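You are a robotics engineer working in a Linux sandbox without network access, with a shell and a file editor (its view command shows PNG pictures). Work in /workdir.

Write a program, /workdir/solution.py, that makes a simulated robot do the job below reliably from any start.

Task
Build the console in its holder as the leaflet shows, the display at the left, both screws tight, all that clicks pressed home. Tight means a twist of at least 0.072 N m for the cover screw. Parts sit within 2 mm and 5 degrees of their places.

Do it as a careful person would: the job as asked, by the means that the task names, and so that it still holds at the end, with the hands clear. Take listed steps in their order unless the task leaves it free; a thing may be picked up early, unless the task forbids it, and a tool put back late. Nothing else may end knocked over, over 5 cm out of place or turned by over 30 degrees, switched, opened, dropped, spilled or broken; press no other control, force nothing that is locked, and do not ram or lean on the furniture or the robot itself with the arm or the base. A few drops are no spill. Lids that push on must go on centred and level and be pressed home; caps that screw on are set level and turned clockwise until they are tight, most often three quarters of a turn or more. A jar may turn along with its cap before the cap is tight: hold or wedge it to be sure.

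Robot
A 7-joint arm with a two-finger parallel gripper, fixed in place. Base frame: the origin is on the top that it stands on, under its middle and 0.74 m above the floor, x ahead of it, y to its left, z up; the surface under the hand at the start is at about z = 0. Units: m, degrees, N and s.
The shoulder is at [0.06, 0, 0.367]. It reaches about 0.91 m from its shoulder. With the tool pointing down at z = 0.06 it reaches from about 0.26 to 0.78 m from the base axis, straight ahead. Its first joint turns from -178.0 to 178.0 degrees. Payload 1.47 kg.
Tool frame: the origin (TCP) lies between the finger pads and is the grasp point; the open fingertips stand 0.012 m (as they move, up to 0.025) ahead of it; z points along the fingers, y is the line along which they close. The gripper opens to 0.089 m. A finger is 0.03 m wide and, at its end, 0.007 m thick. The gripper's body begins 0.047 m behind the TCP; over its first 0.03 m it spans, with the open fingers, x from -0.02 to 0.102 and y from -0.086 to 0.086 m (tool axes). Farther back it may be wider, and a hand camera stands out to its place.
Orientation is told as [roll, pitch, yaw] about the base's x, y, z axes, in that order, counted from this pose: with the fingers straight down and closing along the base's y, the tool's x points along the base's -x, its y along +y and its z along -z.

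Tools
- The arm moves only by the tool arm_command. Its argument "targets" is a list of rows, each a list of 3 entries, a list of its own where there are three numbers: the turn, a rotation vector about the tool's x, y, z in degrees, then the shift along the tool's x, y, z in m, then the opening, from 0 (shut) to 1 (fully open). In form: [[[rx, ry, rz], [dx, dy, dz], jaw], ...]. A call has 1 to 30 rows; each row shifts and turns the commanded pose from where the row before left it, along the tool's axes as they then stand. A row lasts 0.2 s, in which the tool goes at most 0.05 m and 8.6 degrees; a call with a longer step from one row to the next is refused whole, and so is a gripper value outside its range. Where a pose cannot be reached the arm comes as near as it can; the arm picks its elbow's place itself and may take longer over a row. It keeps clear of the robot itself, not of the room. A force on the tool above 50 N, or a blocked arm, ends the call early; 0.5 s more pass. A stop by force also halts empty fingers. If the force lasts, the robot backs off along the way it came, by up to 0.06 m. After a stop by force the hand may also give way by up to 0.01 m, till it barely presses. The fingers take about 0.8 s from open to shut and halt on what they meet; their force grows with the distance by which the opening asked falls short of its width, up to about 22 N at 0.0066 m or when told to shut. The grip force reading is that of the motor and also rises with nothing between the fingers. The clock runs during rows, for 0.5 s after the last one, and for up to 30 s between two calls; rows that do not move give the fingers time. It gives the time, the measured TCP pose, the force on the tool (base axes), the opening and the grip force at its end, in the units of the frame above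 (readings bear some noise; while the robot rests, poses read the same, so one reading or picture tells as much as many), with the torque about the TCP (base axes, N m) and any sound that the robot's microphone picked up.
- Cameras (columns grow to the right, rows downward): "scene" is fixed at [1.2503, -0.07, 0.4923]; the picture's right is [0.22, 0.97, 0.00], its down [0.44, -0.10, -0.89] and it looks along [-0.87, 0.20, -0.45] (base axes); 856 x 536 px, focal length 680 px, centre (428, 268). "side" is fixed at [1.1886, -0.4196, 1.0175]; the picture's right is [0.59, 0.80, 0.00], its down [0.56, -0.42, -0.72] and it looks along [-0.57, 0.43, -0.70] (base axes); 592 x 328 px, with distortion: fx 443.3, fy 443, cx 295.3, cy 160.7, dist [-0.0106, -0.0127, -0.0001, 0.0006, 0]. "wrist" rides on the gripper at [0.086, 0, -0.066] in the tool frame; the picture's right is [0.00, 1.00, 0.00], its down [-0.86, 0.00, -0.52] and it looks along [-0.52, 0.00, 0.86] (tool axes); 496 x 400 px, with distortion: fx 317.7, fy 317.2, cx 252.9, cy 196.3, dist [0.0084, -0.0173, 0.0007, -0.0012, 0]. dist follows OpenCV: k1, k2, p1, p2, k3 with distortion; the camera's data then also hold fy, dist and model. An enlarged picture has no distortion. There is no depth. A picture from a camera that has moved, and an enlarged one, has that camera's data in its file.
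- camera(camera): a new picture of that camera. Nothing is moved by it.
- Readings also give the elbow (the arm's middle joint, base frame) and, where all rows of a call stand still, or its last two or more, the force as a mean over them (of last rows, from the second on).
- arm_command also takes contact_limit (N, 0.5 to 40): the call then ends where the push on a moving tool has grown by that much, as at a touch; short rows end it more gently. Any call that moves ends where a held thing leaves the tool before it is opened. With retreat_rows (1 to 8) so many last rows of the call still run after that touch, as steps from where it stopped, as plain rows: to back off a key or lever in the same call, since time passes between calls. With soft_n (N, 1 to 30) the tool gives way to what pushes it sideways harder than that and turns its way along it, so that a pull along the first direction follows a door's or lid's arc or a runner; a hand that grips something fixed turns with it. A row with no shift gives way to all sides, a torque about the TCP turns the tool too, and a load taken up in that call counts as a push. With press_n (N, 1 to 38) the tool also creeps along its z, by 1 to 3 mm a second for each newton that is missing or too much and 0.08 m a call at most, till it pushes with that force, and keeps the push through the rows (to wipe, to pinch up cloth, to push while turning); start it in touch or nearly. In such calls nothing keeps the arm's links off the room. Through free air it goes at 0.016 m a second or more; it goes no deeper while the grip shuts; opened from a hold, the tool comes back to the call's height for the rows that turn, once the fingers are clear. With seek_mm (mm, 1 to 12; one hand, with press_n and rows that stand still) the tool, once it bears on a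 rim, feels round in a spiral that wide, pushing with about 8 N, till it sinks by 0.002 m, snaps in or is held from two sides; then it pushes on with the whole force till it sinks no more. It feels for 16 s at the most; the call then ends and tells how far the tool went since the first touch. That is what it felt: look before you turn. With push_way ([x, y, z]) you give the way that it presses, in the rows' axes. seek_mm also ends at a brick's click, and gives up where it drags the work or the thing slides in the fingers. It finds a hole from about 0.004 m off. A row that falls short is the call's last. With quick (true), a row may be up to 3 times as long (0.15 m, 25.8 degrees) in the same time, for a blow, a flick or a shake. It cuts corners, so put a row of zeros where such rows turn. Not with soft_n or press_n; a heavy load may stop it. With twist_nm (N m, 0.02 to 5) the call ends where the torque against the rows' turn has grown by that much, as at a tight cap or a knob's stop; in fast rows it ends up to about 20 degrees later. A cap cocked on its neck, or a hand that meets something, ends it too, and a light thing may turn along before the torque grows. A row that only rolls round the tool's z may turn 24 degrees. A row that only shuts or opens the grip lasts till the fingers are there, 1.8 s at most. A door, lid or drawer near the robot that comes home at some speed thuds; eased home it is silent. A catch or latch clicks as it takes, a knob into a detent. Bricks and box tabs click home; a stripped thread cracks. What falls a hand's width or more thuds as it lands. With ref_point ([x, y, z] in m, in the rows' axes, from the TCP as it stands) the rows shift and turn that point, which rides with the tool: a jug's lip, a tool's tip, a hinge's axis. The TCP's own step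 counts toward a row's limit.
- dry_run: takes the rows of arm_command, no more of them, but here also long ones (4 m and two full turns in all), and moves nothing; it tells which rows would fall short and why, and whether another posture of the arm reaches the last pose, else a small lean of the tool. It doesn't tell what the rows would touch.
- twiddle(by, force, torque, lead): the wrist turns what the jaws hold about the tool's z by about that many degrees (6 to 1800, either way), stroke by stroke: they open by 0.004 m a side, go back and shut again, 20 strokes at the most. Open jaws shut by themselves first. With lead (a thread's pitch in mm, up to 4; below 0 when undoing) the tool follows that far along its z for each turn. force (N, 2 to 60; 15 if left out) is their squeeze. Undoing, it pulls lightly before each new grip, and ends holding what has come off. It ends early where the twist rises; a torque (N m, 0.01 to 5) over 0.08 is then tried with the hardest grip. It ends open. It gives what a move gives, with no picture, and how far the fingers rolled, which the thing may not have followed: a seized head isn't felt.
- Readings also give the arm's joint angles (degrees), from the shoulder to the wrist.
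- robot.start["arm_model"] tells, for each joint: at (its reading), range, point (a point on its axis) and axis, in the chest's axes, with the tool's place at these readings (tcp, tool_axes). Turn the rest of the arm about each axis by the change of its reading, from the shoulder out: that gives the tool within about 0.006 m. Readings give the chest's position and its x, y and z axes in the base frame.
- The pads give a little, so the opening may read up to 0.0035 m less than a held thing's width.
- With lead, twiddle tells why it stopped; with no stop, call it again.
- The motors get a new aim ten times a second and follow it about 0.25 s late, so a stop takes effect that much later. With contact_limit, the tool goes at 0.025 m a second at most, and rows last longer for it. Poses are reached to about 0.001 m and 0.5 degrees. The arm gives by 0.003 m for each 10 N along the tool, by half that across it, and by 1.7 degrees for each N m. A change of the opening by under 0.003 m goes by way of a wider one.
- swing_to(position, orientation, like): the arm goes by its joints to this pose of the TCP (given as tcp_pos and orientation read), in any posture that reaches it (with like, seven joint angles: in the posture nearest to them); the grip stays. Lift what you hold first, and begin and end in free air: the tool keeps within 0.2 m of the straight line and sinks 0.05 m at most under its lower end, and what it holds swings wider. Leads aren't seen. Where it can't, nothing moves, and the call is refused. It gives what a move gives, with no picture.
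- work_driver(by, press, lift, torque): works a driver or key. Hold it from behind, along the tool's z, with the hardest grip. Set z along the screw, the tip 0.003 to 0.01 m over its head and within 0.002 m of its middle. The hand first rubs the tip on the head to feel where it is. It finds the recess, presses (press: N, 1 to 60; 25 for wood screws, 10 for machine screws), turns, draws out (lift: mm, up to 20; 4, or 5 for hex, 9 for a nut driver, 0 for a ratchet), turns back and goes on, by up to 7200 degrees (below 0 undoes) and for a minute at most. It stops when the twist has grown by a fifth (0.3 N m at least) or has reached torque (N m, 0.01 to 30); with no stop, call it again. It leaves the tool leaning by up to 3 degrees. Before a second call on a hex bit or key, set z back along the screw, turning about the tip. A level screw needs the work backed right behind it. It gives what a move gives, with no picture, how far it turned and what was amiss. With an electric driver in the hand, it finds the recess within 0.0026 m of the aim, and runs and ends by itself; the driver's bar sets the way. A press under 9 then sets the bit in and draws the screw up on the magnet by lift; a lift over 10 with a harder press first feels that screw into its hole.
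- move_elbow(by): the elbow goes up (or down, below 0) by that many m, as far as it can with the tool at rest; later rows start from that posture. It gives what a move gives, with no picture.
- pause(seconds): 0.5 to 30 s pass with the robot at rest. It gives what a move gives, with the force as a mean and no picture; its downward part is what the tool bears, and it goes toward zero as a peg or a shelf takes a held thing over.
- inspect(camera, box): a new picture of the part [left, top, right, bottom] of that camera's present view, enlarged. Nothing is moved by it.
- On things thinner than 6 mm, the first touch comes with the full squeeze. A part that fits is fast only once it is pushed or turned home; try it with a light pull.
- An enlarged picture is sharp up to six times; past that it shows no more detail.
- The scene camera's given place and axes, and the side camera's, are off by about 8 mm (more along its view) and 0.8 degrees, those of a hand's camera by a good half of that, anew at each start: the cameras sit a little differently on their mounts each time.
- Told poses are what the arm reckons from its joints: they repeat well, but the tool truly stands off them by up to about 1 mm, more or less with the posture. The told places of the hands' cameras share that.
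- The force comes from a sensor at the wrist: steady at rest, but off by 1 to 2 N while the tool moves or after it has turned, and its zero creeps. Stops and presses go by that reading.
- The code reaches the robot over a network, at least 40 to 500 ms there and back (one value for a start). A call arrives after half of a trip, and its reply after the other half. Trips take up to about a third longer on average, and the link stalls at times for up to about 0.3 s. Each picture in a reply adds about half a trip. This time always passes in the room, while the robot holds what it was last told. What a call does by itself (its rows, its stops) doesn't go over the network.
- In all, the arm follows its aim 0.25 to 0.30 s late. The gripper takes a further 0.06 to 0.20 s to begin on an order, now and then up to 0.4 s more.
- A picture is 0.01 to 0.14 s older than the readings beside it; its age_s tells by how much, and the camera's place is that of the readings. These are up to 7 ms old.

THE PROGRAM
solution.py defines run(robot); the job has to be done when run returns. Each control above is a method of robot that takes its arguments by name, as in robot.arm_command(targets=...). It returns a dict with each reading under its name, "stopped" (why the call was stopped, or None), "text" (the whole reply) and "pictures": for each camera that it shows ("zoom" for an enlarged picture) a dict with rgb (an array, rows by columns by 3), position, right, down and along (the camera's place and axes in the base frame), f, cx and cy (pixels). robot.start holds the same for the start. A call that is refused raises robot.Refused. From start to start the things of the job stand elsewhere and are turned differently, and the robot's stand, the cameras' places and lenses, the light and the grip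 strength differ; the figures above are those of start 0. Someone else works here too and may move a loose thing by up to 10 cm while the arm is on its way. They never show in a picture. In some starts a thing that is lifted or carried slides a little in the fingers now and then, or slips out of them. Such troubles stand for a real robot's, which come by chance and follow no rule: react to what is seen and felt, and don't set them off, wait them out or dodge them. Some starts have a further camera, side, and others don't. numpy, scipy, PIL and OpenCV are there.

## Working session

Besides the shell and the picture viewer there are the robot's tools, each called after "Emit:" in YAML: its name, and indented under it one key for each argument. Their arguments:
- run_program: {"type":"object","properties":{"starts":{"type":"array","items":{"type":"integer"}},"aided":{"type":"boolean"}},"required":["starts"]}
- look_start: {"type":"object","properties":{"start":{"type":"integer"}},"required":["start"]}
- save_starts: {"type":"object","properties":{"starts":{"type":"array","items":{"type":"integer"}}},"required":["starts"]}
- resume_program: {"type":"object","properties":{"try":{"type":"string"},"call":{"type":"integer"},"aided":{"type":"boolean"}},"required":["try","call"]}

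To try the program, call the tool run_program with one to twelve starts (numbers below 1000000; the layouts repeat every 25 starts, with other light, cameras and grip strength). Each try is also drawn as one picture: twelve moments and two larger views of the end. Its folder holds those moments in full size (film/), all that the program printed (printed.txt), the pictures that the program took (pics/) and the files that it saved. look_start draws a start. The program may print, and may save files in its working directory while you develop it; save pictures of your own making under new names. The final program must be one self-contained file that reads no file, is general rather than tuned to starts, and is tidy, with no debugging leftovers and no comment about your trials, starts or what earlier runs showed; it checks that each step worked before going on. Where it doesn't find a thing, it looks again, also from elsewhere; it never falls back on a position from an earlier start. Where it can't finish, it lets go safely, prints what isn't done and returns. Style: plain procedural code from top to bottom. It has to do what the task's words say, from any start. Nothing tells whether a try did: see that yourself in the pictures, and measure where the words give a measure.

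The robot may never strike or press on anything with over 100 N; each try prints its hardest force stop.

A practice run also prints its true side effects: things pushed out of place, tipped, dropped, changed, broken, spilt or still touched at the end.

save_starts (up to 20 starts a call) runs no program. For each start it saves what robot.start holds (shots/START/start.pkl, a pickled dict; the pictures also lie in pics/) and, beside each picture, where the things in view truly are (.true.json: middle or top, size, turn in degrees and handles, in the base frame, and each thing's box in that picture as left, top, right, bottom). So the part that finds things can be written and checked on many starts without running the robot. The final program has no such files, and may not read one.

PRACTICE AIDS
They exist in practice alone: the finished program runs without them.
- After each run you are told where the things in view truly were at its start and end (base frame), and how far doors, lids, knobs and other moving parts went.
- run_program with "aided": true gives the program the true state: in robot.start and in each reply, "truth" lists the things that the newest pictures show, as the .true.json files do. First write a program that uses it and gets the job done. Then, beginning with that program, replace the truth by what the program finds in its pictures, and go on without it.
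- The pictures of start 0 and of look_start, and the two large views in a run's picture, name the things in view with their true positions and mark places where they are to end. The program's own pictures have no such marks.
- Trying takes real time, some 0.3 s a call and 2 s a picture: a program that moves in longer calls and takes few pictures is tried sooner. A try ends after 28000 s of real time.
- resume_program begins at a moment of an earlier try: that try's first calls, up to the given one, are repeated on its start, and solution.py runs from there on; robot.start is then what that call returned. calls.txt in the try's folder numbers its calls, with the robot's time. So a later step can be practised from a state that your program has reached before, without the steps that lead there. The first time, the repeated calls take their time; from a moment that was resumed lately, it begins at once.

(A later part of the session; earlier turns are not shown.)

```bash
cd /workdir; wc -l src/*.py; ls runs | tail -20; cat src/g_find.py
```

```text
   65 src/a_head.py
   57 src/b_shape.py
  155 src/c_parts.py
  207 src/d_fit.py
  221 src/e_arm.py
  182 src/f_route.py
  301 src/g_find.py
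  243 src/h_grip.py
  152 src/i_build.py
  199 src/j_screw.py
   43 src/k_run.py
 1825 total
fake_13
fake_14
fake_15
fake_16
fake_17
fake_18
fake_19
fake_2
fake_20
fake_21
fake_22
fake_23
fake_24
fake_3
fake_4
fake_5
fake_6
fake_7
fake_8
fake_9
# ---------------------------------------------------------------- finding the things

TABLE_TINT = np.array([0.88, 1.0, 0.87], np.float32)
FITS = 0.55
DOUBLES = {"safety tag": "red button", "red button": "safety tag", "display board": "key board", "key board": "display board",
           "cover": "shell", "shell": "cover"}

# Where the camera looks from: bearing from the holder's, distance from the shoulder, height, and the hand's lean.
OVERVIEWS = [(0, 530, 580, 33), (33, 530, 580, 24), (-33, 530, 580, 24)]
FURTHER_VIEWS = [(-30, 430, 340, 5), (25, 430, 340, 5), (60, 440, 480, 15), (25, 680, 480, 42), (-20, 680, 480, 42),
                 (-60, 440, 480, 15), (0, 560, 400, 12)]


def bearing_of(pose):
    return np.degrees(np.arctan2(pose[1, 3] - SHOULDER[1], pose[0, 3] - SHOULDER[0]))


def roll_of(tool):
    """How far the hand is rolled from having its camera on the side away from the robot."""
    return abs(wrap(yaw_of(tool) - bearing_of(tool)))


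def vantage(bearing, distance, height, lean):
    """The tool's pose that puts the camera there; with a lean of 31 degrees it looks straight down."""
    return upright(*SHOULDER[:2], height, bearing) @ upright(distance, 0, 0, 180) @ DOWN @ turn(y=lean) @ shift(-86, 0, 66)


def panorama(rig):
    """The hand camera's whole view, pieced together from nine enlarged pictures."""
    whole = look(rig)
    size, zoom = np.array(whole["rgb"].shape[1::-1]), 2.75
    rough = cv2.resize(whole["light"], None, fx=zoom, fy=zoom, interpolation=cv2.INTER_LINEAR)
    view = dict(whole, f=whole["f"] * zoom, centre=(whole["centre"] + 0.5) * zoom - 0.5)
    total, weights = 1e-4 * rough, np.full_like(rough, 1e-4)
    for corner in [(u, v) for u in (0, 0.32, 0.64) for v in (0, 0.32, 0.64)]:
        flat = (np.add(corner, [[0], [0.36]]) * size - whole["centre"]) / whole["f"]
        tile = look(rig, apply(whole["pose"], 100 * np.c_[flat, [1, 1]]))
        scale = view["f"] / tile["f"]
        onto = np.c_[np.diag(scale), view["centre"] - scale * tile["centre"]]
        rows, columns = (np.clip(np.minimum(np.arange(n), np.arange(n)[::-1]) - 2, 0, 40) for n in tile["rgb"].shape[:2])
        weight = cv2.warpAffine(np.outer(rows, columns).astype(np.float32), onto, rough.shape[1::-1])[..., None]
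        light = cv2.warpAffine(tile["light"], onto, rough.shape[1::-1], flags=cv2.INTER_CUBIC)
        gain = cv2.blur(rough * weight + 1, (151, 151)) / cv2.blur(light * weight + 1, (151, 151))
        total, weights = total + weight * light * gain, weights + weight
    light = np.clip(total / weights, 0, 255)
    return dict(view, light=light, rgb=light.astype(np.uint8))


def blue_frame(view):
    """The pose of the blue patch that has the size of the holder's rim, or None."""
    red, green, blue = cv2.split(view["light"] + 8)
    blueness = blue / (0.7 * red + 0.3 * green)
    pose, least = None, 50.0
    for level in np.median(blueness) * np.array([1.2, 1.35, 1.5, 1.75]):
        mask = (blueness > level).astype(np.uint8)
        for contour in cv2.findContours(cv2.morphologyEx(mask, cv2.MORPH_CLOSE, np.ones((3, 3))), cv2.RETR_EXTERNAL,
                                        cv2.CHAIN_APPROX_SIMPLE)[0]:
            points = on_level(view, contour[:, 0], HOLDER_FLOOR + 3)
            middle, sides, angle = cv2.minAreaRect(points[:, :2].astype(np.float32))
            misfit = abs(max(sides) - 283) + abs(min(sides) - 66)
            if misfit < least and length(middle) < 900:
                pose, least = upright(*middle, HOLDER_FLOOR, angle + 90 * (sides[1] > sides[0])), misfit
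    return pose


def find_leaflet(holder, views):
    """The leaflet's pose and how well it fits. It stands beside the holder, facing it."""
    fits = []
    for view in views:
        for side in (holder, holder @ turn(z=180)):
            poses = [side @ upright(0, 270, -HOLDER_FLOOR, yaw) for yaw in np.arange(-7.5, 8, 1.5)]
            pose = search(LEAFLET, poses, view, (260, 70, 0), side, grain=4.0)[0]
            pose = search(LEAFLET, [pose @ turn(z=yaw) for yaw in np.arange(-1, 1.1, 0.5)], view, (8, 8, 0), grain=1.0)[0]
            fits.append(refine(LEAFLET, pose, views, (5, 5, 1, 0.5, 0.1, 2), reach=3))
    return max(fits, key=lambda fit: fit[1])


def colour_maps(rig, view):
    """How much each pixel looks like each kind of thing, with the light judged by the table's colour."""
    around = apply(rig["holder"], [(x, y, -HOLDER_FLOOR) for x in range(-400, 401, 8) for y in range(-160, 221, 8)])
    around = around[inside(view, pixels(view, around)) & ~hidden(around, view["pose"][:3, 3], view["hiders"])]
    smooth = cv2.GaussianBlur(view["light"], (0, 0), 1.2) + 3
    if len(around) > 600:
        colours = sample(smooth, pixels(view, around))
        greenness = colours[:, 1] / colours.sum(1)
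        rig["table colour"] = np.median(colours[greenness > np.percentile(greenness, 35)], 0)
    red, green, blue = cv2.split(smooth * (TABLE_TINT / rig["table colour"]))
    greenness = 2 * green / (red + blue) - 1
    tone = np.log(smooth + 20)
    tone -= cv2.GaussianBlur(tone, (0, 0), 3)
    edges = np.sqrt(sum(cv2.Sobel(tone, -1, u, 1 - u, scale=0.125) ** 2 for u in (0, 1)).sum(2))
    edges = cv2.GaussianBlur(edges, (0, 0), 1)
    plain = (greenness > 0.08) & (greenness < 0.25) & (np.abs(red - blue) < 0.15 * green) & (green > 0.3)
    edges /= np.percentile(edges, 30)
    maps = {"red": (red > 1.6 * green) & (red > 1.6 * blue), "yellow": (green > 1.5 * blue) & (red > 1.5 * blue),
            "green": (green > 1.35 * red) & (green > 1.15 * blue), "blue": (blue > 1.4 * red) & (blue > 1.15 * green),
            "grey": (greenness < 0.075) & (np.abs(red - blue) < 0.25 * green), "dark": (greenness < 0.11) & (green < 0.6),
            "handle": (greenness < 0.075) & (red > 0.95 * blue), "table": plain & (edges < 2.5),
            "busy": np.clip(edges / 5 - 0.5, 0, 1), "hazy": np.clip((0.15 - greenness) / 0.1, -0.5, 1) + 0.5 * (edges > 2.5)}
    return {colour: likeness.astype(np.float16) for colour, likeness in maps.items()}


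def fill_outline(mask, view, points, value):
    cv2.fillConvexPoly(mask, cv2.convexHull(np.round(pixels(view, points)).astype(np.int32)), value)


def open_table(rig, view):
    """A mask of where the view shows the table's top, less the fixtures. Widens what is known of the table's outline."""
    rows, columns = view["rgb"].shape[:2]
    grid = np.stack(np.meshgrid(np.arange(2, columns, 4), np.arange(2, rows, 4)), -1)
    points = on_level(view, grid, 0.5).reshape(-1, 3)
    fixtures = [(STAND, np.eye(4)), *rig["fixtures"].values()]
    shown = ~hidden(points, view["pose"][:3, 3], view["hiders"] + fixtures) & (length(points[:, :2] - SHOULDER[:2]) < 950)
    shown = shown.reshape(grid.shape[:2]).astype(np.uint8)
    bare = cv2.blur(sample(np.float32(view["colours"]["table"]), grid) * shown, (9, 9)) > 0.9
    count, labels, stats, _ = cv2.connectedComponentsWithStats(bare.astype(np.uint8))
    bare = cv2.dilate((bare & (stats[labels, cv2.CC_STAT_AREA] > 400)).astype(np.uint8), np.ones((9, 9)))
    known = np.r_[rig["table"], points[bare.ravel() > 0, :2]]
    rig["table"] = cv2.convexHull(known.astype(np.float32))[:, 0]
    return cv2.resize(cv2.erode(shown, np.ones((3, 3))), (columns, rows), interpolation=cv2.INTER_NEAREST)


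def likely_places(view, likeness, size):
    """Poses at which a patch of this size stands out from its surroundings, each with its score."""
    cell = max(1.0, size[1] / 13)
    rows, columns = likeness.shape
    span = np.clip(on_level(view, [(0, 0), (columns, 0), (0, rows), (columns, rows)], 0)[:, :2], -900, 1000)
    grid = np.stack(np.meshgrid(*[np.arange(low, high, cell) for low, high in zip(span.min(0), span.max(0))]), -1)
    uv = pixels(view, np.dstack([grid, np.full(grid.shape[:2], 0.6 * size[2])]))
    plan = sample(cv2.GaussianBlur(likeness, (0, 0), cell / 2), uv) * inside(view, uv)
    steps = np.arange(-int((size[0] / 2 + 20) / cell), int((size[0] / 2 + 20) / cell) + 1) * cell
    yaws, scores = np.arange(0, 180, 180 if size[0] == size[1] else 5 if size[0] > 150 else 10), []
    for yaw in np.radians(yaws):
        local = (steps + 1j * steps[:, None]) * np.exp(-1j * yaw)
        beyond = np.maximum(np.abs(local.real) - size[0] / 2, np.abs(local.imag) - size[1] / 2)
        patch, ring = beyond < -0.06 * size[1], (beyond > 5) & (beyond < 12)
        scores.append(cv2.filter2D(plan, -1, (patch / patch.sum() - ring / ring.sum()).astype(np.float32)))
    score, best, places = np.max(scores, 0), np.argmax(scores, 0), []
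    while len(places) < 5 and score.max() > 0.15:
        peak = np.unravel_index(score.argmax(), score.shape)
        places.append((score[peak], upright(*grid[peak], 0, yaws[best[peak]])))
        taken = cv2.boxPoints(((float(peak[1]), float(peak[0])), (1.2 * np.array(size[:2]) + 16) / cell, float(yaws[best[peak]])))
        cv2.fillConvexPoly(score, np.round(taken).astype(np.int32), 0)
    return places


def shown_share(view, name, pose):
    """The share of a part's top that the view takes in."""
    long, wide, high = PARTS[name]["size"]
    top = apply(pose, [(x, y, high) for x in np.linspace(-long / 2, long / 2, 9) for y in (-wide / 2, 0, wide / 2)])
    return np.mean(inside(view, pixels(view, top)) & ~hidden(top, view["pose"][:3, 3], view["hiders"]))


def match(name, guess, view, span, swivel, either_way=False):
    """Fits a part that stands level near a guess; gives its pose and the share of its outline that is met."""
    shape, size, period = (PARTS[name][key] for key in ("shape", "size", "period"))
    fits, grain = [], max(0.5, size[0] / 200)
    step = np.degrees(2.6 * grain / size[0])
    yaws = np.arange(-int(swivel / step), int(swivel / step) + 1) * step if period else [0]
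    for flip in (0, 180) if either_way and period == 360 else (0,):
        pose = search(shape, [guess @ turn(z=flip + yaw) for yaw in yaws], view, (*span, 0), guess, grain=grain)[0]
        fits.append(refine(shape, pose, [view], (3, 3, 0.01, 0.01, 0.01, 3 if period else 0.01), reach=2.4 * grain))
    return max(fits, key=lambda fit: fit[1])


def unaccounted(rig, view):
    """A mask of where the view shows the table and none of the known things."""
    mask = np.zeros_like(view["open"])
    rim = np.concatenate([np.linspace(a, b, 20) for a, b in zip(rig["table"], np.roll(rig["table"], 1, 0))])
    fill_outline(mask, view, np.c_[rim, 0 * rim[:, 0]], 1)
    for name, pose in rig["poses"].items():
        fill_outline(mask, view, corners(PARTS[name]["size"], pose, 2.5), 0)
    return mask * view["open"]


def credit(rig, view, name, pose, share):
    """How far a fit can be believed: less if it is cut off or was looked for there in vain, not if its double fits better."""
    if name in DOUBLES and share > FITS:
        if match(DOUBLES[name], pose, view, (10, 6), 90 if name == "red button" else 2, either_way=True)[1] > share:
            return 0.0
    misses = sum(other == PARTS[name]["size"] and length((pose - place)[:2, 3]) < 8 for other, place in rig["misses"])
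    return share * min(1, shown_share(view, name, pose) / (0.7 if name == "driver" else 0.9)) * 0.85 ** misses


def sightings(rig, views, name):
    """Fits of a part at the places where the views show something like it."""
    size, places, fits = PARTS[name]["size"], [], []
    for view in views:
        likeness = np.float32(view["colours"][PARTS[name]["colour"]]) * unaccounted(rig, view)
        places += [(*place, view) for place in likely_places(view, likeness, (100, 30, 28) if name == "driver" else size)]
    for _, guess, view in sorted(places, key=lambda place: -place[0])[:5 if size[0] > 100 else 8]:
        if name == "driver":
            fits += [(view, *match(name, guess @ turn(z=flip) @ shift(53), view, (22, 16), 12)) for flip in (0, 180)]
        else:
            swivel = 90 if size[0] < 30 else 3 + 800 / size[0]
            fits.append((view, *match(name, guess, view, 5 + np.array(size[:2]) / 7, swivel, either_way=True)))
    for x in (-17, 17) if name.endswith("screw") and "screw block" in rig["poses"] else ():
        hole = rig["poses"]["screw block"] @ shift(x, 0, 8)
        for view in views if all(length((pose - hole)[:2, 3]) > 6 for pose in rig["poses"].values()) else ():
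            if sample(np.float32(view["colours"]["blue"]), pixels(view, apply(hole, circle(0, 0, 17, 3)[0][1]))).mean() < 0.35:
                fits.append((view, *match(name, hole, view, (2.5, 2.5), 0)))
    return [(pose, credit(rig, view, name, pose, share)) for view, pose, share in fits]


def spot_parts(rig, views):
    """Enters the parts that these views show and whose places are not known."""
    for view in views:
        view["colours"] = colour_maps(rig, view)
        view["open"] = open_table(rig, view)
    for name in PARTS:
        if name not in rig["poses"]:
            pose, share = max(sightings(rig, views, name), key=lambda fit: fit[1], default=(None, 0.0))
            if share > FITS:
                rig["poses"][name] = pose


def view_from(rig, bearing, distance, height, lean):
    """A list with the panorama from that vantage; empty if the arm cannot get there."""
    if not travel(rig, vantage(bearing, distance, height, lean)):
        return []
    if rig["opening"] < WIDE_OPEN:
        set_fingers(rig, WIDE_OPEN)
    if not rig["finger sights"]:
        calibrate_mount(rig)
    return [panorama(rig)]


def holder_bearing(rig):
    glimpses = [blue_frame(make_view(picture)) for picture in rig["robot"].start["pictures"].values()]
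    for bearing in [bearing_of(pose) for pose in glimpses if pose is not None] + [0, 35, -35]:
        if abs(bearing) < 90 and travel(rig, vantage(bearing, *OVERVIEWS[0][1:])):
            pose = blue_frame(look(rig))
            if pose is not None:
                return bearing_of(pose)
    raise RuntimeError("the holder was not found")


def measure_holder(rig, sights):
    """Looks closely at both ends of the holder, which also settles how the camera sits on the hand."""
    ends = set()
    for x, roll, back in ((-130, 0, 0), (130, 0, 50), (130, 70, 0), (-130, 70, 40)):
        end = rig["holder"] @ shift(x)
        if travel(rig, min((end @ upright(0, 0, 78, yaw) @ DOWN @ shift(-back) for yaw in (roll, roll + 180)), key=roll_of)):
            view = look(rig, corners((30, 63, 6), end, 5))
            pose = search(HOLDER, [rig["holder"]], view, (5, 5, 4), end, grain=0.4)[0]
            pose, share = refine(HOLDER, pose, [view], (2, 2, 2, 0.5, 0.5, 0.5), end)
            if share > 0.6:
                sights.append((view, HOLDER, pose))
                ends.add(x)
    if len(ends) < 2:
        raise RuntimeError("the holder could not be measured")
    rig["holder"] = polish_mount(rig, sights + 3 * rig["finger sights"], rig["holder"])


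def survey(rig):
    """Finds the holder, the leaflet that tells its left from its right, and the parts."""
    move(rig, [shift(z=70) @ rig["aim"]], settle=0)
    bearing = holder_bearing(rig)
    views = [view for aside, *rest in OVERVIEWS for view in view_from(rig, bearing + aside, *rest)]
    views = [dict(view, pose=view["tool"] @ rig["mount"]) for view in views]
    fits = [(*refine(HOLDER, pose, [view], (5, 5, 0.5, 0.01, 0.01, 2), reach=2.5), view)
            for view, pose in zip(views, map(blue_frame, views)) if pose is not None]
    if not fits or not rig["finger sights"]:
        raise RuntimeError("the hand camera gave no clear picture of the holder and the fingers")
    holder, _, overview = max(fits, key=lambda fit: fit[1])
    leaflet, share = find_leaflet(holder, views)
    if share < 0.45:
        raise RuntimeError("the leaflet was not found")
    rig["holder"] = holder if holder[:3, 0] @ leaflet[:3, 0] > 0 else holder @ turn(z=180)
    rig["fixtures"] = {"holder": (HOLDER_BULK, holder), "leaflet": (LEAFLET_BULK, leaflet), "wall": (WALL, leaflet)}
    measure_holder(rig, [(overview, HOLDER, rig["holder"])])
    spot_parts(rig, [dict(view, pose=view["tool"] @ rig["mount"]) for view in views])
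    for aside, *rest in FURTHER_VIEWS:
        if len(rig["poses"]) < len(PARTS):
            spot_parts(rig, view_from(rig, bearing + aside, *rest))
    screws = {name: pose for name, pose in sorted(rig["poses"].items()) if name.endswith("screw")}
    rig["poses"].update(zip(screws, sorted(screws.values(), key=lambda pose: length(pose[:2, 3] - SHOULDER[:2]))))


def vantages_over(place):
    """Two vantages, side by side, from which the camera sees this place well."""
    distance, bearing = length(place[:2, 3] - SHOULDER[:2]), bearing_of(place)
    eye = np.clip(distance + 40, 440, 680)
    lean = 31 + np.degrees(np.arctan2(distance - eye, 480))
    return [(bearing - np.copysign(np.degrees(aside / eye), bearing), eye, 400, lean) for aside in (0, 140)]


def locate(rig, name):
    """Looks for a part whose place is not known: first where it was last seen, then all over the table."""
    vantages = [(bearing_of(rig["holder"]) + aside, *rest) for aside, *rest in OVERVIEWS + FURTHER_VIEWS]
    if name in rig["last seen"]:
        distance = length(rig["last seen"][name][:2, 3] - SHOULDER[:2])
        eye = np.clip(distance + 60, 440, 680)
        vantages.insert(0, (bearing_of(rig["last seen"][name]), eye, 400, 31 + np.degrees(np.arctan2(distance - eye, 480))))
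    for place in vantages:
        if name not in rig["poses"]:
            spot_parts(rig, view_from(rig, *place))
    if name not in rig["poses"]:
        raise RuntimeError(f"the {name} was not found")
```

```bash
cd /workdir; cat src/h_grip.py src/i_build.py src/k_run.py
```

```text
# ---------------------------------------------------------------- taking things and setting them down

LEANS = (0, 15, -15, 24, -24, 32, -32, 40, 48, 56)
FINGER_ROOM = 9.0
EASY = 1.6


def room_for(rig, tool, points, things):
    """The gap that the hand keeps at this pose and on its last stretch there; below 0 if it does not fit."""
    if not in_reach(tool, 5) or not in_reach(tool @ shift(z=-STAND_OFF), 2):
        return -1.0
    near = [thing for thing in things[2:] if length(thing[1][:2, 3] - tool[:2, 3]) < 400 or thing[0] is WALL]
    stretch = [shift(z=lift) @ tool @ shift(z=-back) for lift in (0, LEAST_LIFT) for back in (0, 12, 28, STAND_OFF)]
    for poses in ([tool], stretch):
        gaps = gaps_to(things[:2] + near, points, poses)
        room = min(gaps[1] / 2 - 2, gaps[2:].min() - 1.5) if gaps[0] > 0.4 else -1.0
        if room < 0:
            break
    return room


def effort(rig, tool, points, things):
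    """The strain on the arm as it comes down to this pose; infinite if it cannot, or has failed to before."""
    if any(length(to_six(inverse(tool) @ other)) < 12 for other in rig["dead ends"]):
        return np.inf
    finals = clear_postures(rig, tool)
    way = finals and way_up(tool @ shift(z=-STAND_OFF), points, things)
    trails = [follow(rig, angles, [tool] + way) for angles in finals] if way else []
    return min((max(map(strain, trail)) for trail in trails if trail), default=np.inf)


def awkwardness(tool, room):
    return (roll_of(tool) / 140) ** 3 + tilt_of(tool @ DOWN) / 30 + 3 / (min(room, 10) + 1) + (not in_reach(tool, 15))


def workable(rig, name, options, limit=np.inf):
    """Of these (part's pose, grip, width, handicap), those that the hand can take, the easiest first."""
    things, rated = obstacles(rig, name), []
    hands = {width: hand_points(width + FINGER_ROOM) for width in {option[2] for option in options}}
    for pose, grip, width, handicap in options:
        room = room_for(rig, pose @ grip, hands[width], things)
        if room > 0:
            rated.append((handicap + awkwardness(pose @ grip, room), pose, grip, width))
    for _, pose, grip, width in sorted(rated, key=lambda entry: entry[0]):
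        if effort(rig, pose @ grip, hands[width], things) < limit:
            yield pose, grip, width


def ways_to_take(name, pose, grips):
    """These grips on a part, from each side from which it is the same."""
    return [(pose @ turn(z=spin), *grip) for grip in grips for spin in range(0, 360, PARTS[name]["period"] or 15)]


def moving_grips(name, pose):
    """All grips that serve to move a part, upright or leaning."""
    options, own = [], [(bulk(name), np.eye(4))]
    for rank, (place, hand_turn, width, height) in enumerate(PARTS[name]["grips"]):
        for yaw in range(0, 360, 15) if hand_turn is None else (hand_turn, hand_turn + 180):
            grips = [grip_pose(place, yaw, width, height, lean) for lean in LEANS]
            options += [(pose, grip, width, 0.4 * rank) for grip in grips if gaps_to(own, HAND_BODY, [grip])[0] > 2]
    return options


def grip_pose(place, yaw, width, height, lean=0.0, low=True):
    """The tool's pose in a part's frame. A leaning hand takes the part with the low or the high corners of its fingers."""
    inset = min(12.0, (1.2 + width / 12) / max(np.tan(np.radians(abs(lean))), 1e-6)) if low else 3.0
    side = 1 if (lean >= 0) == low else -1
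    corner = upright(place, 0, height + 3, yaw) @ DOWN @ shift(-side * inset)
    return corner @ turn(y=lean) @ shift(side * 12, 0, 3 - tip_reach(width))


def free_spots(rig, name, near):
    """Places on the table with nothing close by, within easy reach; the handiest first."""
    things, spots = obstacles(rig, name)[1:], []
    for bearing in range(-90, 97, 6):
        for distance in range(290, 651, 45):
            spot = upright(*SHOULDER[:2], 0, bearing) @ shift(distance)
            if cv2.pointPolygonTest(rig["table"], tuple(spot[:2, 3]), True) > 45:
                room, from_wall = (gaps_to(some, [(0, 0, 3)], [spot]).min() for some in (things, [rig["fixtures"]["wall"]]))
                cost = 0.3 * length((spot - near)[:2, 3]) + abs(distance - 470) - 3 * min(room, 90) - min(from_wall, 300)
                spots += [(cost, spot)] * int(room > 36)
    return [spot for _, spot in sorted(spots, key=lambda entry: entry[0])]


def resting_places(rig, name, grips):
    """Poses on the table in which a part lies free and can be taken with one of the wanted grips."""
    pose, things, size = rig["poses"][name], obstacles(rig, name)[1:], PARTS[name]["size"]
    for spot in free_spots(rig, name, pose)[:30]:
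        for yaw in (0, 30, -30, 60, -60, 90, -90, 135, -135, 180):
            goal = spot @ turn(z=yaw_of(pose) - bearing_of(pose) + yaw)
            on_table = all(cv2.pointPolygonTest(rig["table"], tuple(point[:2]), True) > 25 for point in corners(size, goal))
            if on_table and gaps_to(things, part_points(name), [goal]).min() > 18:
                if next(workable(rig, name, ways_to_take(name, goal, grips), EASY), None):
                    yield goal


def plan_move(rig, name, goals):
    """A grip on the part where it lies, and the first of the goals at which that grip can set it down."""
    grips = list(islice(workable(rig, name, moving_grips(name, rig["poses"][name])), 10))
    for goal in goals if grips else ():
        for pose, grip, width in grips:
            if next(workable(rig, name, [(goal, grip, width, 0)]), None):
                return (pose, grip, width), goal
    raise RuntimeError(f"the hand has no room to move the {name}")


def forget(rig, name):
    rig["last seen"][name] = rig["poses"].pop(name)


def close_view(rig, name, pose, margin):
    view = look(rig, corners(PARTS[name]["size"], pose, margin))
    view["hiders"] += shapes_near(rig, name, pose)
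    return view


def asides(rig, tool):
    """Poses near this one from which the camera sees the same spot from another side."""
    points, things, seeds = hand_points(rig["width"]), obstacles(rig), postures(rig, tool)[:1]
    poses = [tool @ shift(x, 0, -25) for x in (-60, 50)]
    return [pose for pose in poses if in_reach(pose, 8) and any(posture(rig, pose, seed) is not None for seed in seeds)
            and gaps_to(things, points, between(tool, [pose], 20)).min() > 8]


def shapes_near(rig, name, pose):
    """What may hide some of a part that has this pose."""
    return [(PARTS[other]["shape"], place) for other, place in rig["poses"].items()
            if other != name and length((place - pose)[:2, 3]) < (PARTS[name]["size"][0] + PARTS[other]["size"][0]) / 2 + 20]


def approach(rig, name, pose, grip):
    """Brings the hand before a part and measures it from two sides. Gives its pose, or None if it is not as expected."""
    shape, size, period = (PARTS[name][key] for key in ("shape", "size", "period"))
    before = pose @ grip @ shift(z=-STAND_OFF)
    if not any(travel(rig, tool, pose @ grip) for tool in asides(rig, before) + [before]):
        rig["dead ends"].append(pose @ grip)
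        return None
    views = [close_view(rig, name, pose, 14)]
    found, share = match(name, pose, views[0], (12, 12), 90 if name == "safety tag" else 6, either_way=True)
    if share > FITS - 0.1 and length(corners(size, found) - corners(size, pose)).max() < 7:
        move(rig, [before, found @ grip @ shift(z=-30)])
        views.append(close_view(rig, name, found, 4))
        found, share = refine(shape, found, views, (3, 3, 1, 0.01, 0.01, 3 if period else 0.01), reach=1.2)
        if share > FITS + 0.05:
            return found
    rig["poses"][name] = found if share > FITS + 0.05 else pose
    if share <= FITS + 0.05:
        rig["misses"].append((size, pose))
        forget(rig, name)
    return None


def take(rig, name, pose, grip, width):
    """Picks a part up; tells whether the hand holds it."""
    rise(rig)
    set_fingers(rig, width + FINGER_ROOM)
    found = approach(rig, name, pose, grip)
    if found is None:
        return False
    rig["poses"][name] = shift(z=pose[2, 3] - found[2, 3]) @ found
    goal = shift(z=np.clip(found[2, 3] - pose[2, 3], -0.5, 1)) @ rig["poses"][name] @ grip
    touch(rig, goal)
    if length((rig["tool"] - goal)[:3, 3]) < 3:
        set_fingers(rig, 0)
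        if -(7 if name == "driver" and width > 10 else 3) < rig["width"] - width < 2.5:
            swivel = 1 if PARTS[name]["period"] else 0.01
            view = close_view(rig, name, found, 3)
            found = refine(PARTS[name]["shape"], found, [view], (1, 1, 0.01, 0.1, 0.1, swivel))[0]
            rig.update(holding=name, held=inverse(rig["tool"]) @ found, grip_width=rig["width"])
            return True
        set_fingers(rig, width + FINGER_ROOM)
    move(rig, [goal @ shift(z=-STAND_OFF)], step=15.0)
    forget(rig, name)
    return False


def still_held(rig):
    """Whether the fingers still have the part; if not, it has to be looked for."""
    if rig["holding"] and rig["width"] < rig["grip_width"] - 3:
        rig["poses"][rig["holding"]] = rig["tool"]
        forget(rig, rig["holding"])
        rig["holding"] = None
    return rig["holding"] is not None


def check_grip(rig, view):
    """Measures how the part now sits between the fingers, in case it has slid."""
    shape, tool = PARTS[rig["holding"]]["shape"], rig["tool"]
    pads = tool @ shift(z=tip_reach(rig["width"]) - 5)
    pose, share = refine(shape, tool @ rig["held"], [view], (0.2, 0.5, 0.2, 0.3, 0.4, 0.5), pads)
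    if share < 0.8:
        tilts = np.arange(-16, 17) * min(1.5, 100 / PARTS[rig["holding"]]["size"][0])
        slid = search(shape, [pads @ turn(y=tilt) @ inverse(pads) @ pose for tilt in tilts], view, (9, 0, 7), pads)[0]
        slid, better = refine(shape, slid, [view], (2, 0.5, 2, 0.3, 3, 0.5), pads)
        pose = slid if better > max(FITS, share + 0.12) else pose
    rig["held"] = inverse(tool) @ pose


def release(rig, pose, room=FINGER_ROOM):
    """Opens the fingers and draws them back from the part, which now has this pose."""
    rig["poses"][rig["holding"]] = pose
    rig["holding"], away = None, rig["aim"] @ shift(z=-STAND_OFF)
    set_fingers(rig, rig["width"] + room)
    if move(rig, [away], step=15.0, settle=1):
        swing(rig, away)


def lower(rig, goal):
    """Lowers what the hand holds in small steps till the table bears it."""
    move(rig, [shift(z=3) @ goal], step=5.0)
    tare = force(rig)[2]
    for height in np.arange(1.8, -3, -0.6):
        move(rig, [shift(z=height) @ goal], settle=1)
        if force(rig)[2] > tare + 0.6:
            break


def relocate(rig, name, goals):
    """Moves a part to one of these poses on the table; tells whether it got there."""
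    option, goal = plan_move(rig, name, goals)
    if not take(rig, name, *option):
        return False
    return set_down(rig, goal)


def carry(rig, goal):
    """Takes the held part to a pose; tells whether it is still held."""
    for _ in range(3):
        arrived = travel(rig, goal @ inverse(rig["held"]))
        if not still_held(rig) or arrived:
            return still_held(rig)
    raise RuntimeError(f"the arm found no way to carry the {rig['holding']}")


def set_down(rig, goal):
    if not carry(rig, shift(z=18) @ goal):
        return False
    check_grip(rig, close_view(rig, rig["holding"], rig["tool"] @ rig["held"], 8))
    lower(rig, goal @ inverse(rig["held"]))
    release(rig, goal)
    return True


# ---------------------------------------------------------------- fitting the parts

# For each part: what it goes onto, from how high, the push in newtons, whether it clicks, and
# how far along the console the hand keeps from its middle to stay clear of its neighbours.
FITTING = {
    "shell": ("holder", 22, 12, False, 0),
    "display board": ("shell", 24, 12, False, 0),
    "key board": ("shell", 24, 12, False, 0),
    "beeper": ("shell", 28, 10, True, -4),
    "green button": ("key board", 26, 13, True, 0),
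    "yellow button": ("key board", 26, 13, True, 0),
    "red button": ("key board", 26, 13, True, 0),
    "cover": ("shell", 40, 12, False, 0),
    "left screw": ("cover", 22, 4, False, 0),
    "right screw": ("cover", 22, 4, False, 9),
    "window": ("cover", 22, 12, True, 0),
    "knob": ("cover", 22, 12, True, 0),
    "safety tag": ("cover", 22, 12, True, 0),
}
NUDGES = [(0, 0), (0, 0), (0.7, 0), (-0.7, 0), (0, 0.6), (0, -0.6)]


def seat_of(rig, name):
    base = FITTING[name][0]
    if base == "holder":
        return rig["holder"]
    return rig["poses"][base] @ shift(*np.subtract(PARTS[name]["seat"], PARTS[base]["seat"]))


def fitting_grips(rig, name):
    """The grips with which a part can be put in its seat, each with its width and handicap.

    They are upright, but for those on a screw: that needs no push, and would not stand safely if it were set down.
    """
    place, _, width, height = PARTS[name]["grips"][0]
    seat, grips = seat_of(rig, name), []
    for yaw in (0, 180):
        grip = grip_pose(place + FITTING[name][4], yaw, width, height)
        if roll_of(seat @ grip) < 165 and gaps_to([(STAND, np.eye(4))], HAND_BODY, [seat @ grip])[0] > 15:
            grips.append((grip, width, (roll_of(seat @ grip) / 140) ** 3))
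    manners = [(height - 0.5, lean) for lean in LEANS[1:]] + [(height + 1.8, -17, False)]
    for manner in manners if name.endswith("screw") else ():
        options = [(shift(z=1.5) @ seat, grip_pose(0, yaw, width, *manner), width, 0) for yaw in range(0, 360, 15)]
        grips += [(grip, width, 0.3) for _, grip, _ in islice(workable(rig, name, options), 1)]
    return grips


def built_shapes(rig, *skipped):
    return [(HOLDER, rig["holder"])] + [(PARTS[name]["shape"], rig["poses"][name]) for name in rig["built"] if name not in skipped]


def measure_built(rig, name, view, near, hiders=()):
    """Measures the holder or a fitted part anew, as the hand camera sees it from here."""
    places, shape = (rig, HOLDER) if name == "holder" else (rig["poses"], PARTS[name]["shape"])
    others = built_shapes(rig, name)[name == "holder":] + list(hiders)
    pose, share = refine(shape, places[name], [view], (0.7, 0.7, 0.01, 0.01, 0.01, 0.05), near, 1.0, others)
    if 0 < share < 0.8:
        moved = search(shape, [places[name]], view, (3, 3, 0), near, others, grain=0.3)[0]
        moved, better = refine(shape, moved, [view], (0.7, 0.7, 0.01, 0.01, 0.01, 0.05), near, 0.7, others)
        pose, share = (moved, better) if better > share + 0.08 else (pose, share)
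    if share > FITS:
        places[name] = pose


def offer(rig, name, nudge):
    """Lines the held part up over its seat and pushes it in. Gives how far it stands proud, and whether it clicked."""
    base, height, wanted = FITTING[name][:3]
    size, seat = PARTS[name]["size"], seat_of(rig, name)
    view = look(rig, np.r_[corners(size, seat, 12), corners(size, shift(z=height) @ seat, 3)])
    check_grip(rig, view)
    measure_built(rig, base, view, seat, [(PARTS[name]["shape"], rig["tool"] @ rig["held"])])
    goal = seat_of(rig, name) @ shift(*nudge) @ inverse(rig["held"])
    move(rig, [shift(z=height - 4) @ goal], settle=1)
    reached, clicked = push(rig, shift(z=-5) @ goal, wanted)
    return reached - goal[2, 3], clicked


def press_home(rig, name):
    """Presses on a part's top with the shut fingers; tells whether it is home."""
    top = seat_of(rig, name) @ shift(z=PARTS[name]["size"][2] + tip_reach(0))
    goal = min((top @ turn(z=yaw) @ DOWN for yaw in (90, -90)), key=roll_of)
    set_fingers(rig, 0)
    if not travel(rig, shift(z=12) @ goal):
        return False
    reached, clicked = push(rig, shift(z=-5) @ goal, 22)
    move(rig, [shift(z=STAND_OFF) @ goal], step=15.0)
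    return clicked or abs(reached - goal[2, 3]) < 1.0


def looks_seated(rig, name):
    """Measures the part that was just let go, from two sides; tells whether it lies in its seat."""
    seat, period = seat_of(rig, name), PARTS[name]["period"]
    views = [close_view(rig, name, seat, 8)]
    for aside in asides(rig, rig["aim"])[:1]:
        move(rig, [aside])
        views.append(close_view(rig, name, seat, 8))
    spread = 1, 1, 2, 0.01, 0.01, 1 if period else 0.01
    pose, share = refine(PARTS[name]["shape"], rig["poses"][name], views, spread, others=[(HOLDER, rig["holder"])])
    rig["poses"][name] = pose
    return share > FITS - 0.1 and length((pose - seat)[:3, 3]) < 1.8


def put_in(rig, name):
    """Puts the held part in its seat; tells whether it sits there."""
    _, height, _, clicks, _ = FITTING[name]
    if not carry(rig, shift(z=height) @ seat_of(rig, name)):
        return False
    for nudge in NUDGES:
        proud, clicked = offer(rig, name, nudge)
        if clicked or proud < (2.5 if clicks or name.endswith("screw") else 1.0):
            release(rig, shift(z=0 if clicks else proud) @ seat_of(rig, name), 5)
            return clicked or (press_home(rig, name) if clicks else looks_seated(rig, name))
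        above = shift(z=height) @ seat_of(rig, name) @ inverse(rig["held"])
        move(rig, [above], step=8.0)
        if not still_held(rig):
            return False
        swing(rig, above)
    put_aside(rig)
    return False


def put_aside(rig):
    """Sets the held part down on a free spot of the table."""
    name, pose = rig["holding"], rig["tool"] @ rig["held"]
    goals = [spot @ turn(z=yaw_of(pose) - bearing_of(pose)) for spot in free_spots(rig, name, pose)]
    goals = [goal for goal in goals if gaps_to(obstacles(rig, name)[1:], part_points(name), [goal]).min() > 10]
    options = [(goal, inverse(rig["held"]), rig["width"], 0.1 * rank) for rank, goal in enumerate(goals[:20])]
    set_down(rig, next(workable(rig, name, options), [rig["poses"][name]])[0])


def fetch(rig, name, grips):
    """Takes a part with one of the wanted grips, moving it to a free spot first if it lies too far or too close for them."""
    for _ in range(8):
        locate(rig, name)
        options = ways_to_take(name, rig["poses"][name], grips)
        option = next(workable(rig, name, options, EASY if grips[0][0] is FROM_BEHIND else np.inf), None)
        if option is None:
            relocate(rig, name, resting_places(rig, name, grips))
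        elif take(rig, name, *option):
            return
    raise RuntimeError(f"the {name} could not be picked up")


def fit_part(rig, name):
    for _ in range(4):
        fetch(rig, name, fitting_grips(rig, name))
        if put_in(rig, name):
            rig["built"].append(name)
            return
    raise RuntimeError(f"the {name} would not go into its seat")


# ---------------------------------------------------------------- the job

STEPS = ["shell", "display board", "key board", "beeper", "green button", "yellow button", "red button", "cover",
         "left screw", "right screw", "tightening the screws", "window", "knob", "safety tag"]


def new_rig(robot):
    rig = {"robot": robot, "model": robot.start["arm_model"], "wrist": make_view(robot.start["pictures"]["wrist"]),
           "opening": WIDE_OPEN, "holding": None, "held": None, "finger sights": [], "table": np.zeros((0, 2)),
           "fixtures": {}, "poses": {}, "last seen": {}, "misses": [], "dead ends": [], "built": [],
           "strokes": {"left screw": 0, "right screw": 0}}
    note(rig, robot.start)
    rig.update(aim=rig["tool"], mount=inverse(rig["tool"]) @ rig["wrist"]["told"])
    return rig


def stand_clear(rig):
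    """Sets down what the hand still holds, and lifts the hand away."""
    if still_held(rig):
        if rig["holding"] == "driver" and driver_tip(rig)[2] > 150:
            lay_driver_down(rig, rig["tool"])
        else:
            put_aside(rig)
    rise(rig)


def run(robot):
    rig, steps = new_rig(robot), list(STEPS)
    try:
        survey(rig)
        while steps:
            if steps[0] in PARTS:
                fit_part(rig, steps[0])
            else:
                tighten_screws(rig)
            steps.pop(0)
        print("The console is built.")
    except (RuntimeError, robot.Refused) as trouble:
        print(f"Stopped because {trouble}. Not done: {', '.join(steps)}.")
    try:
        stand_clear(rig)
    except (RuntimeError, robot.Refused) as trouble:
        print(f"The hand could not stand clear: {trouble}.")
```

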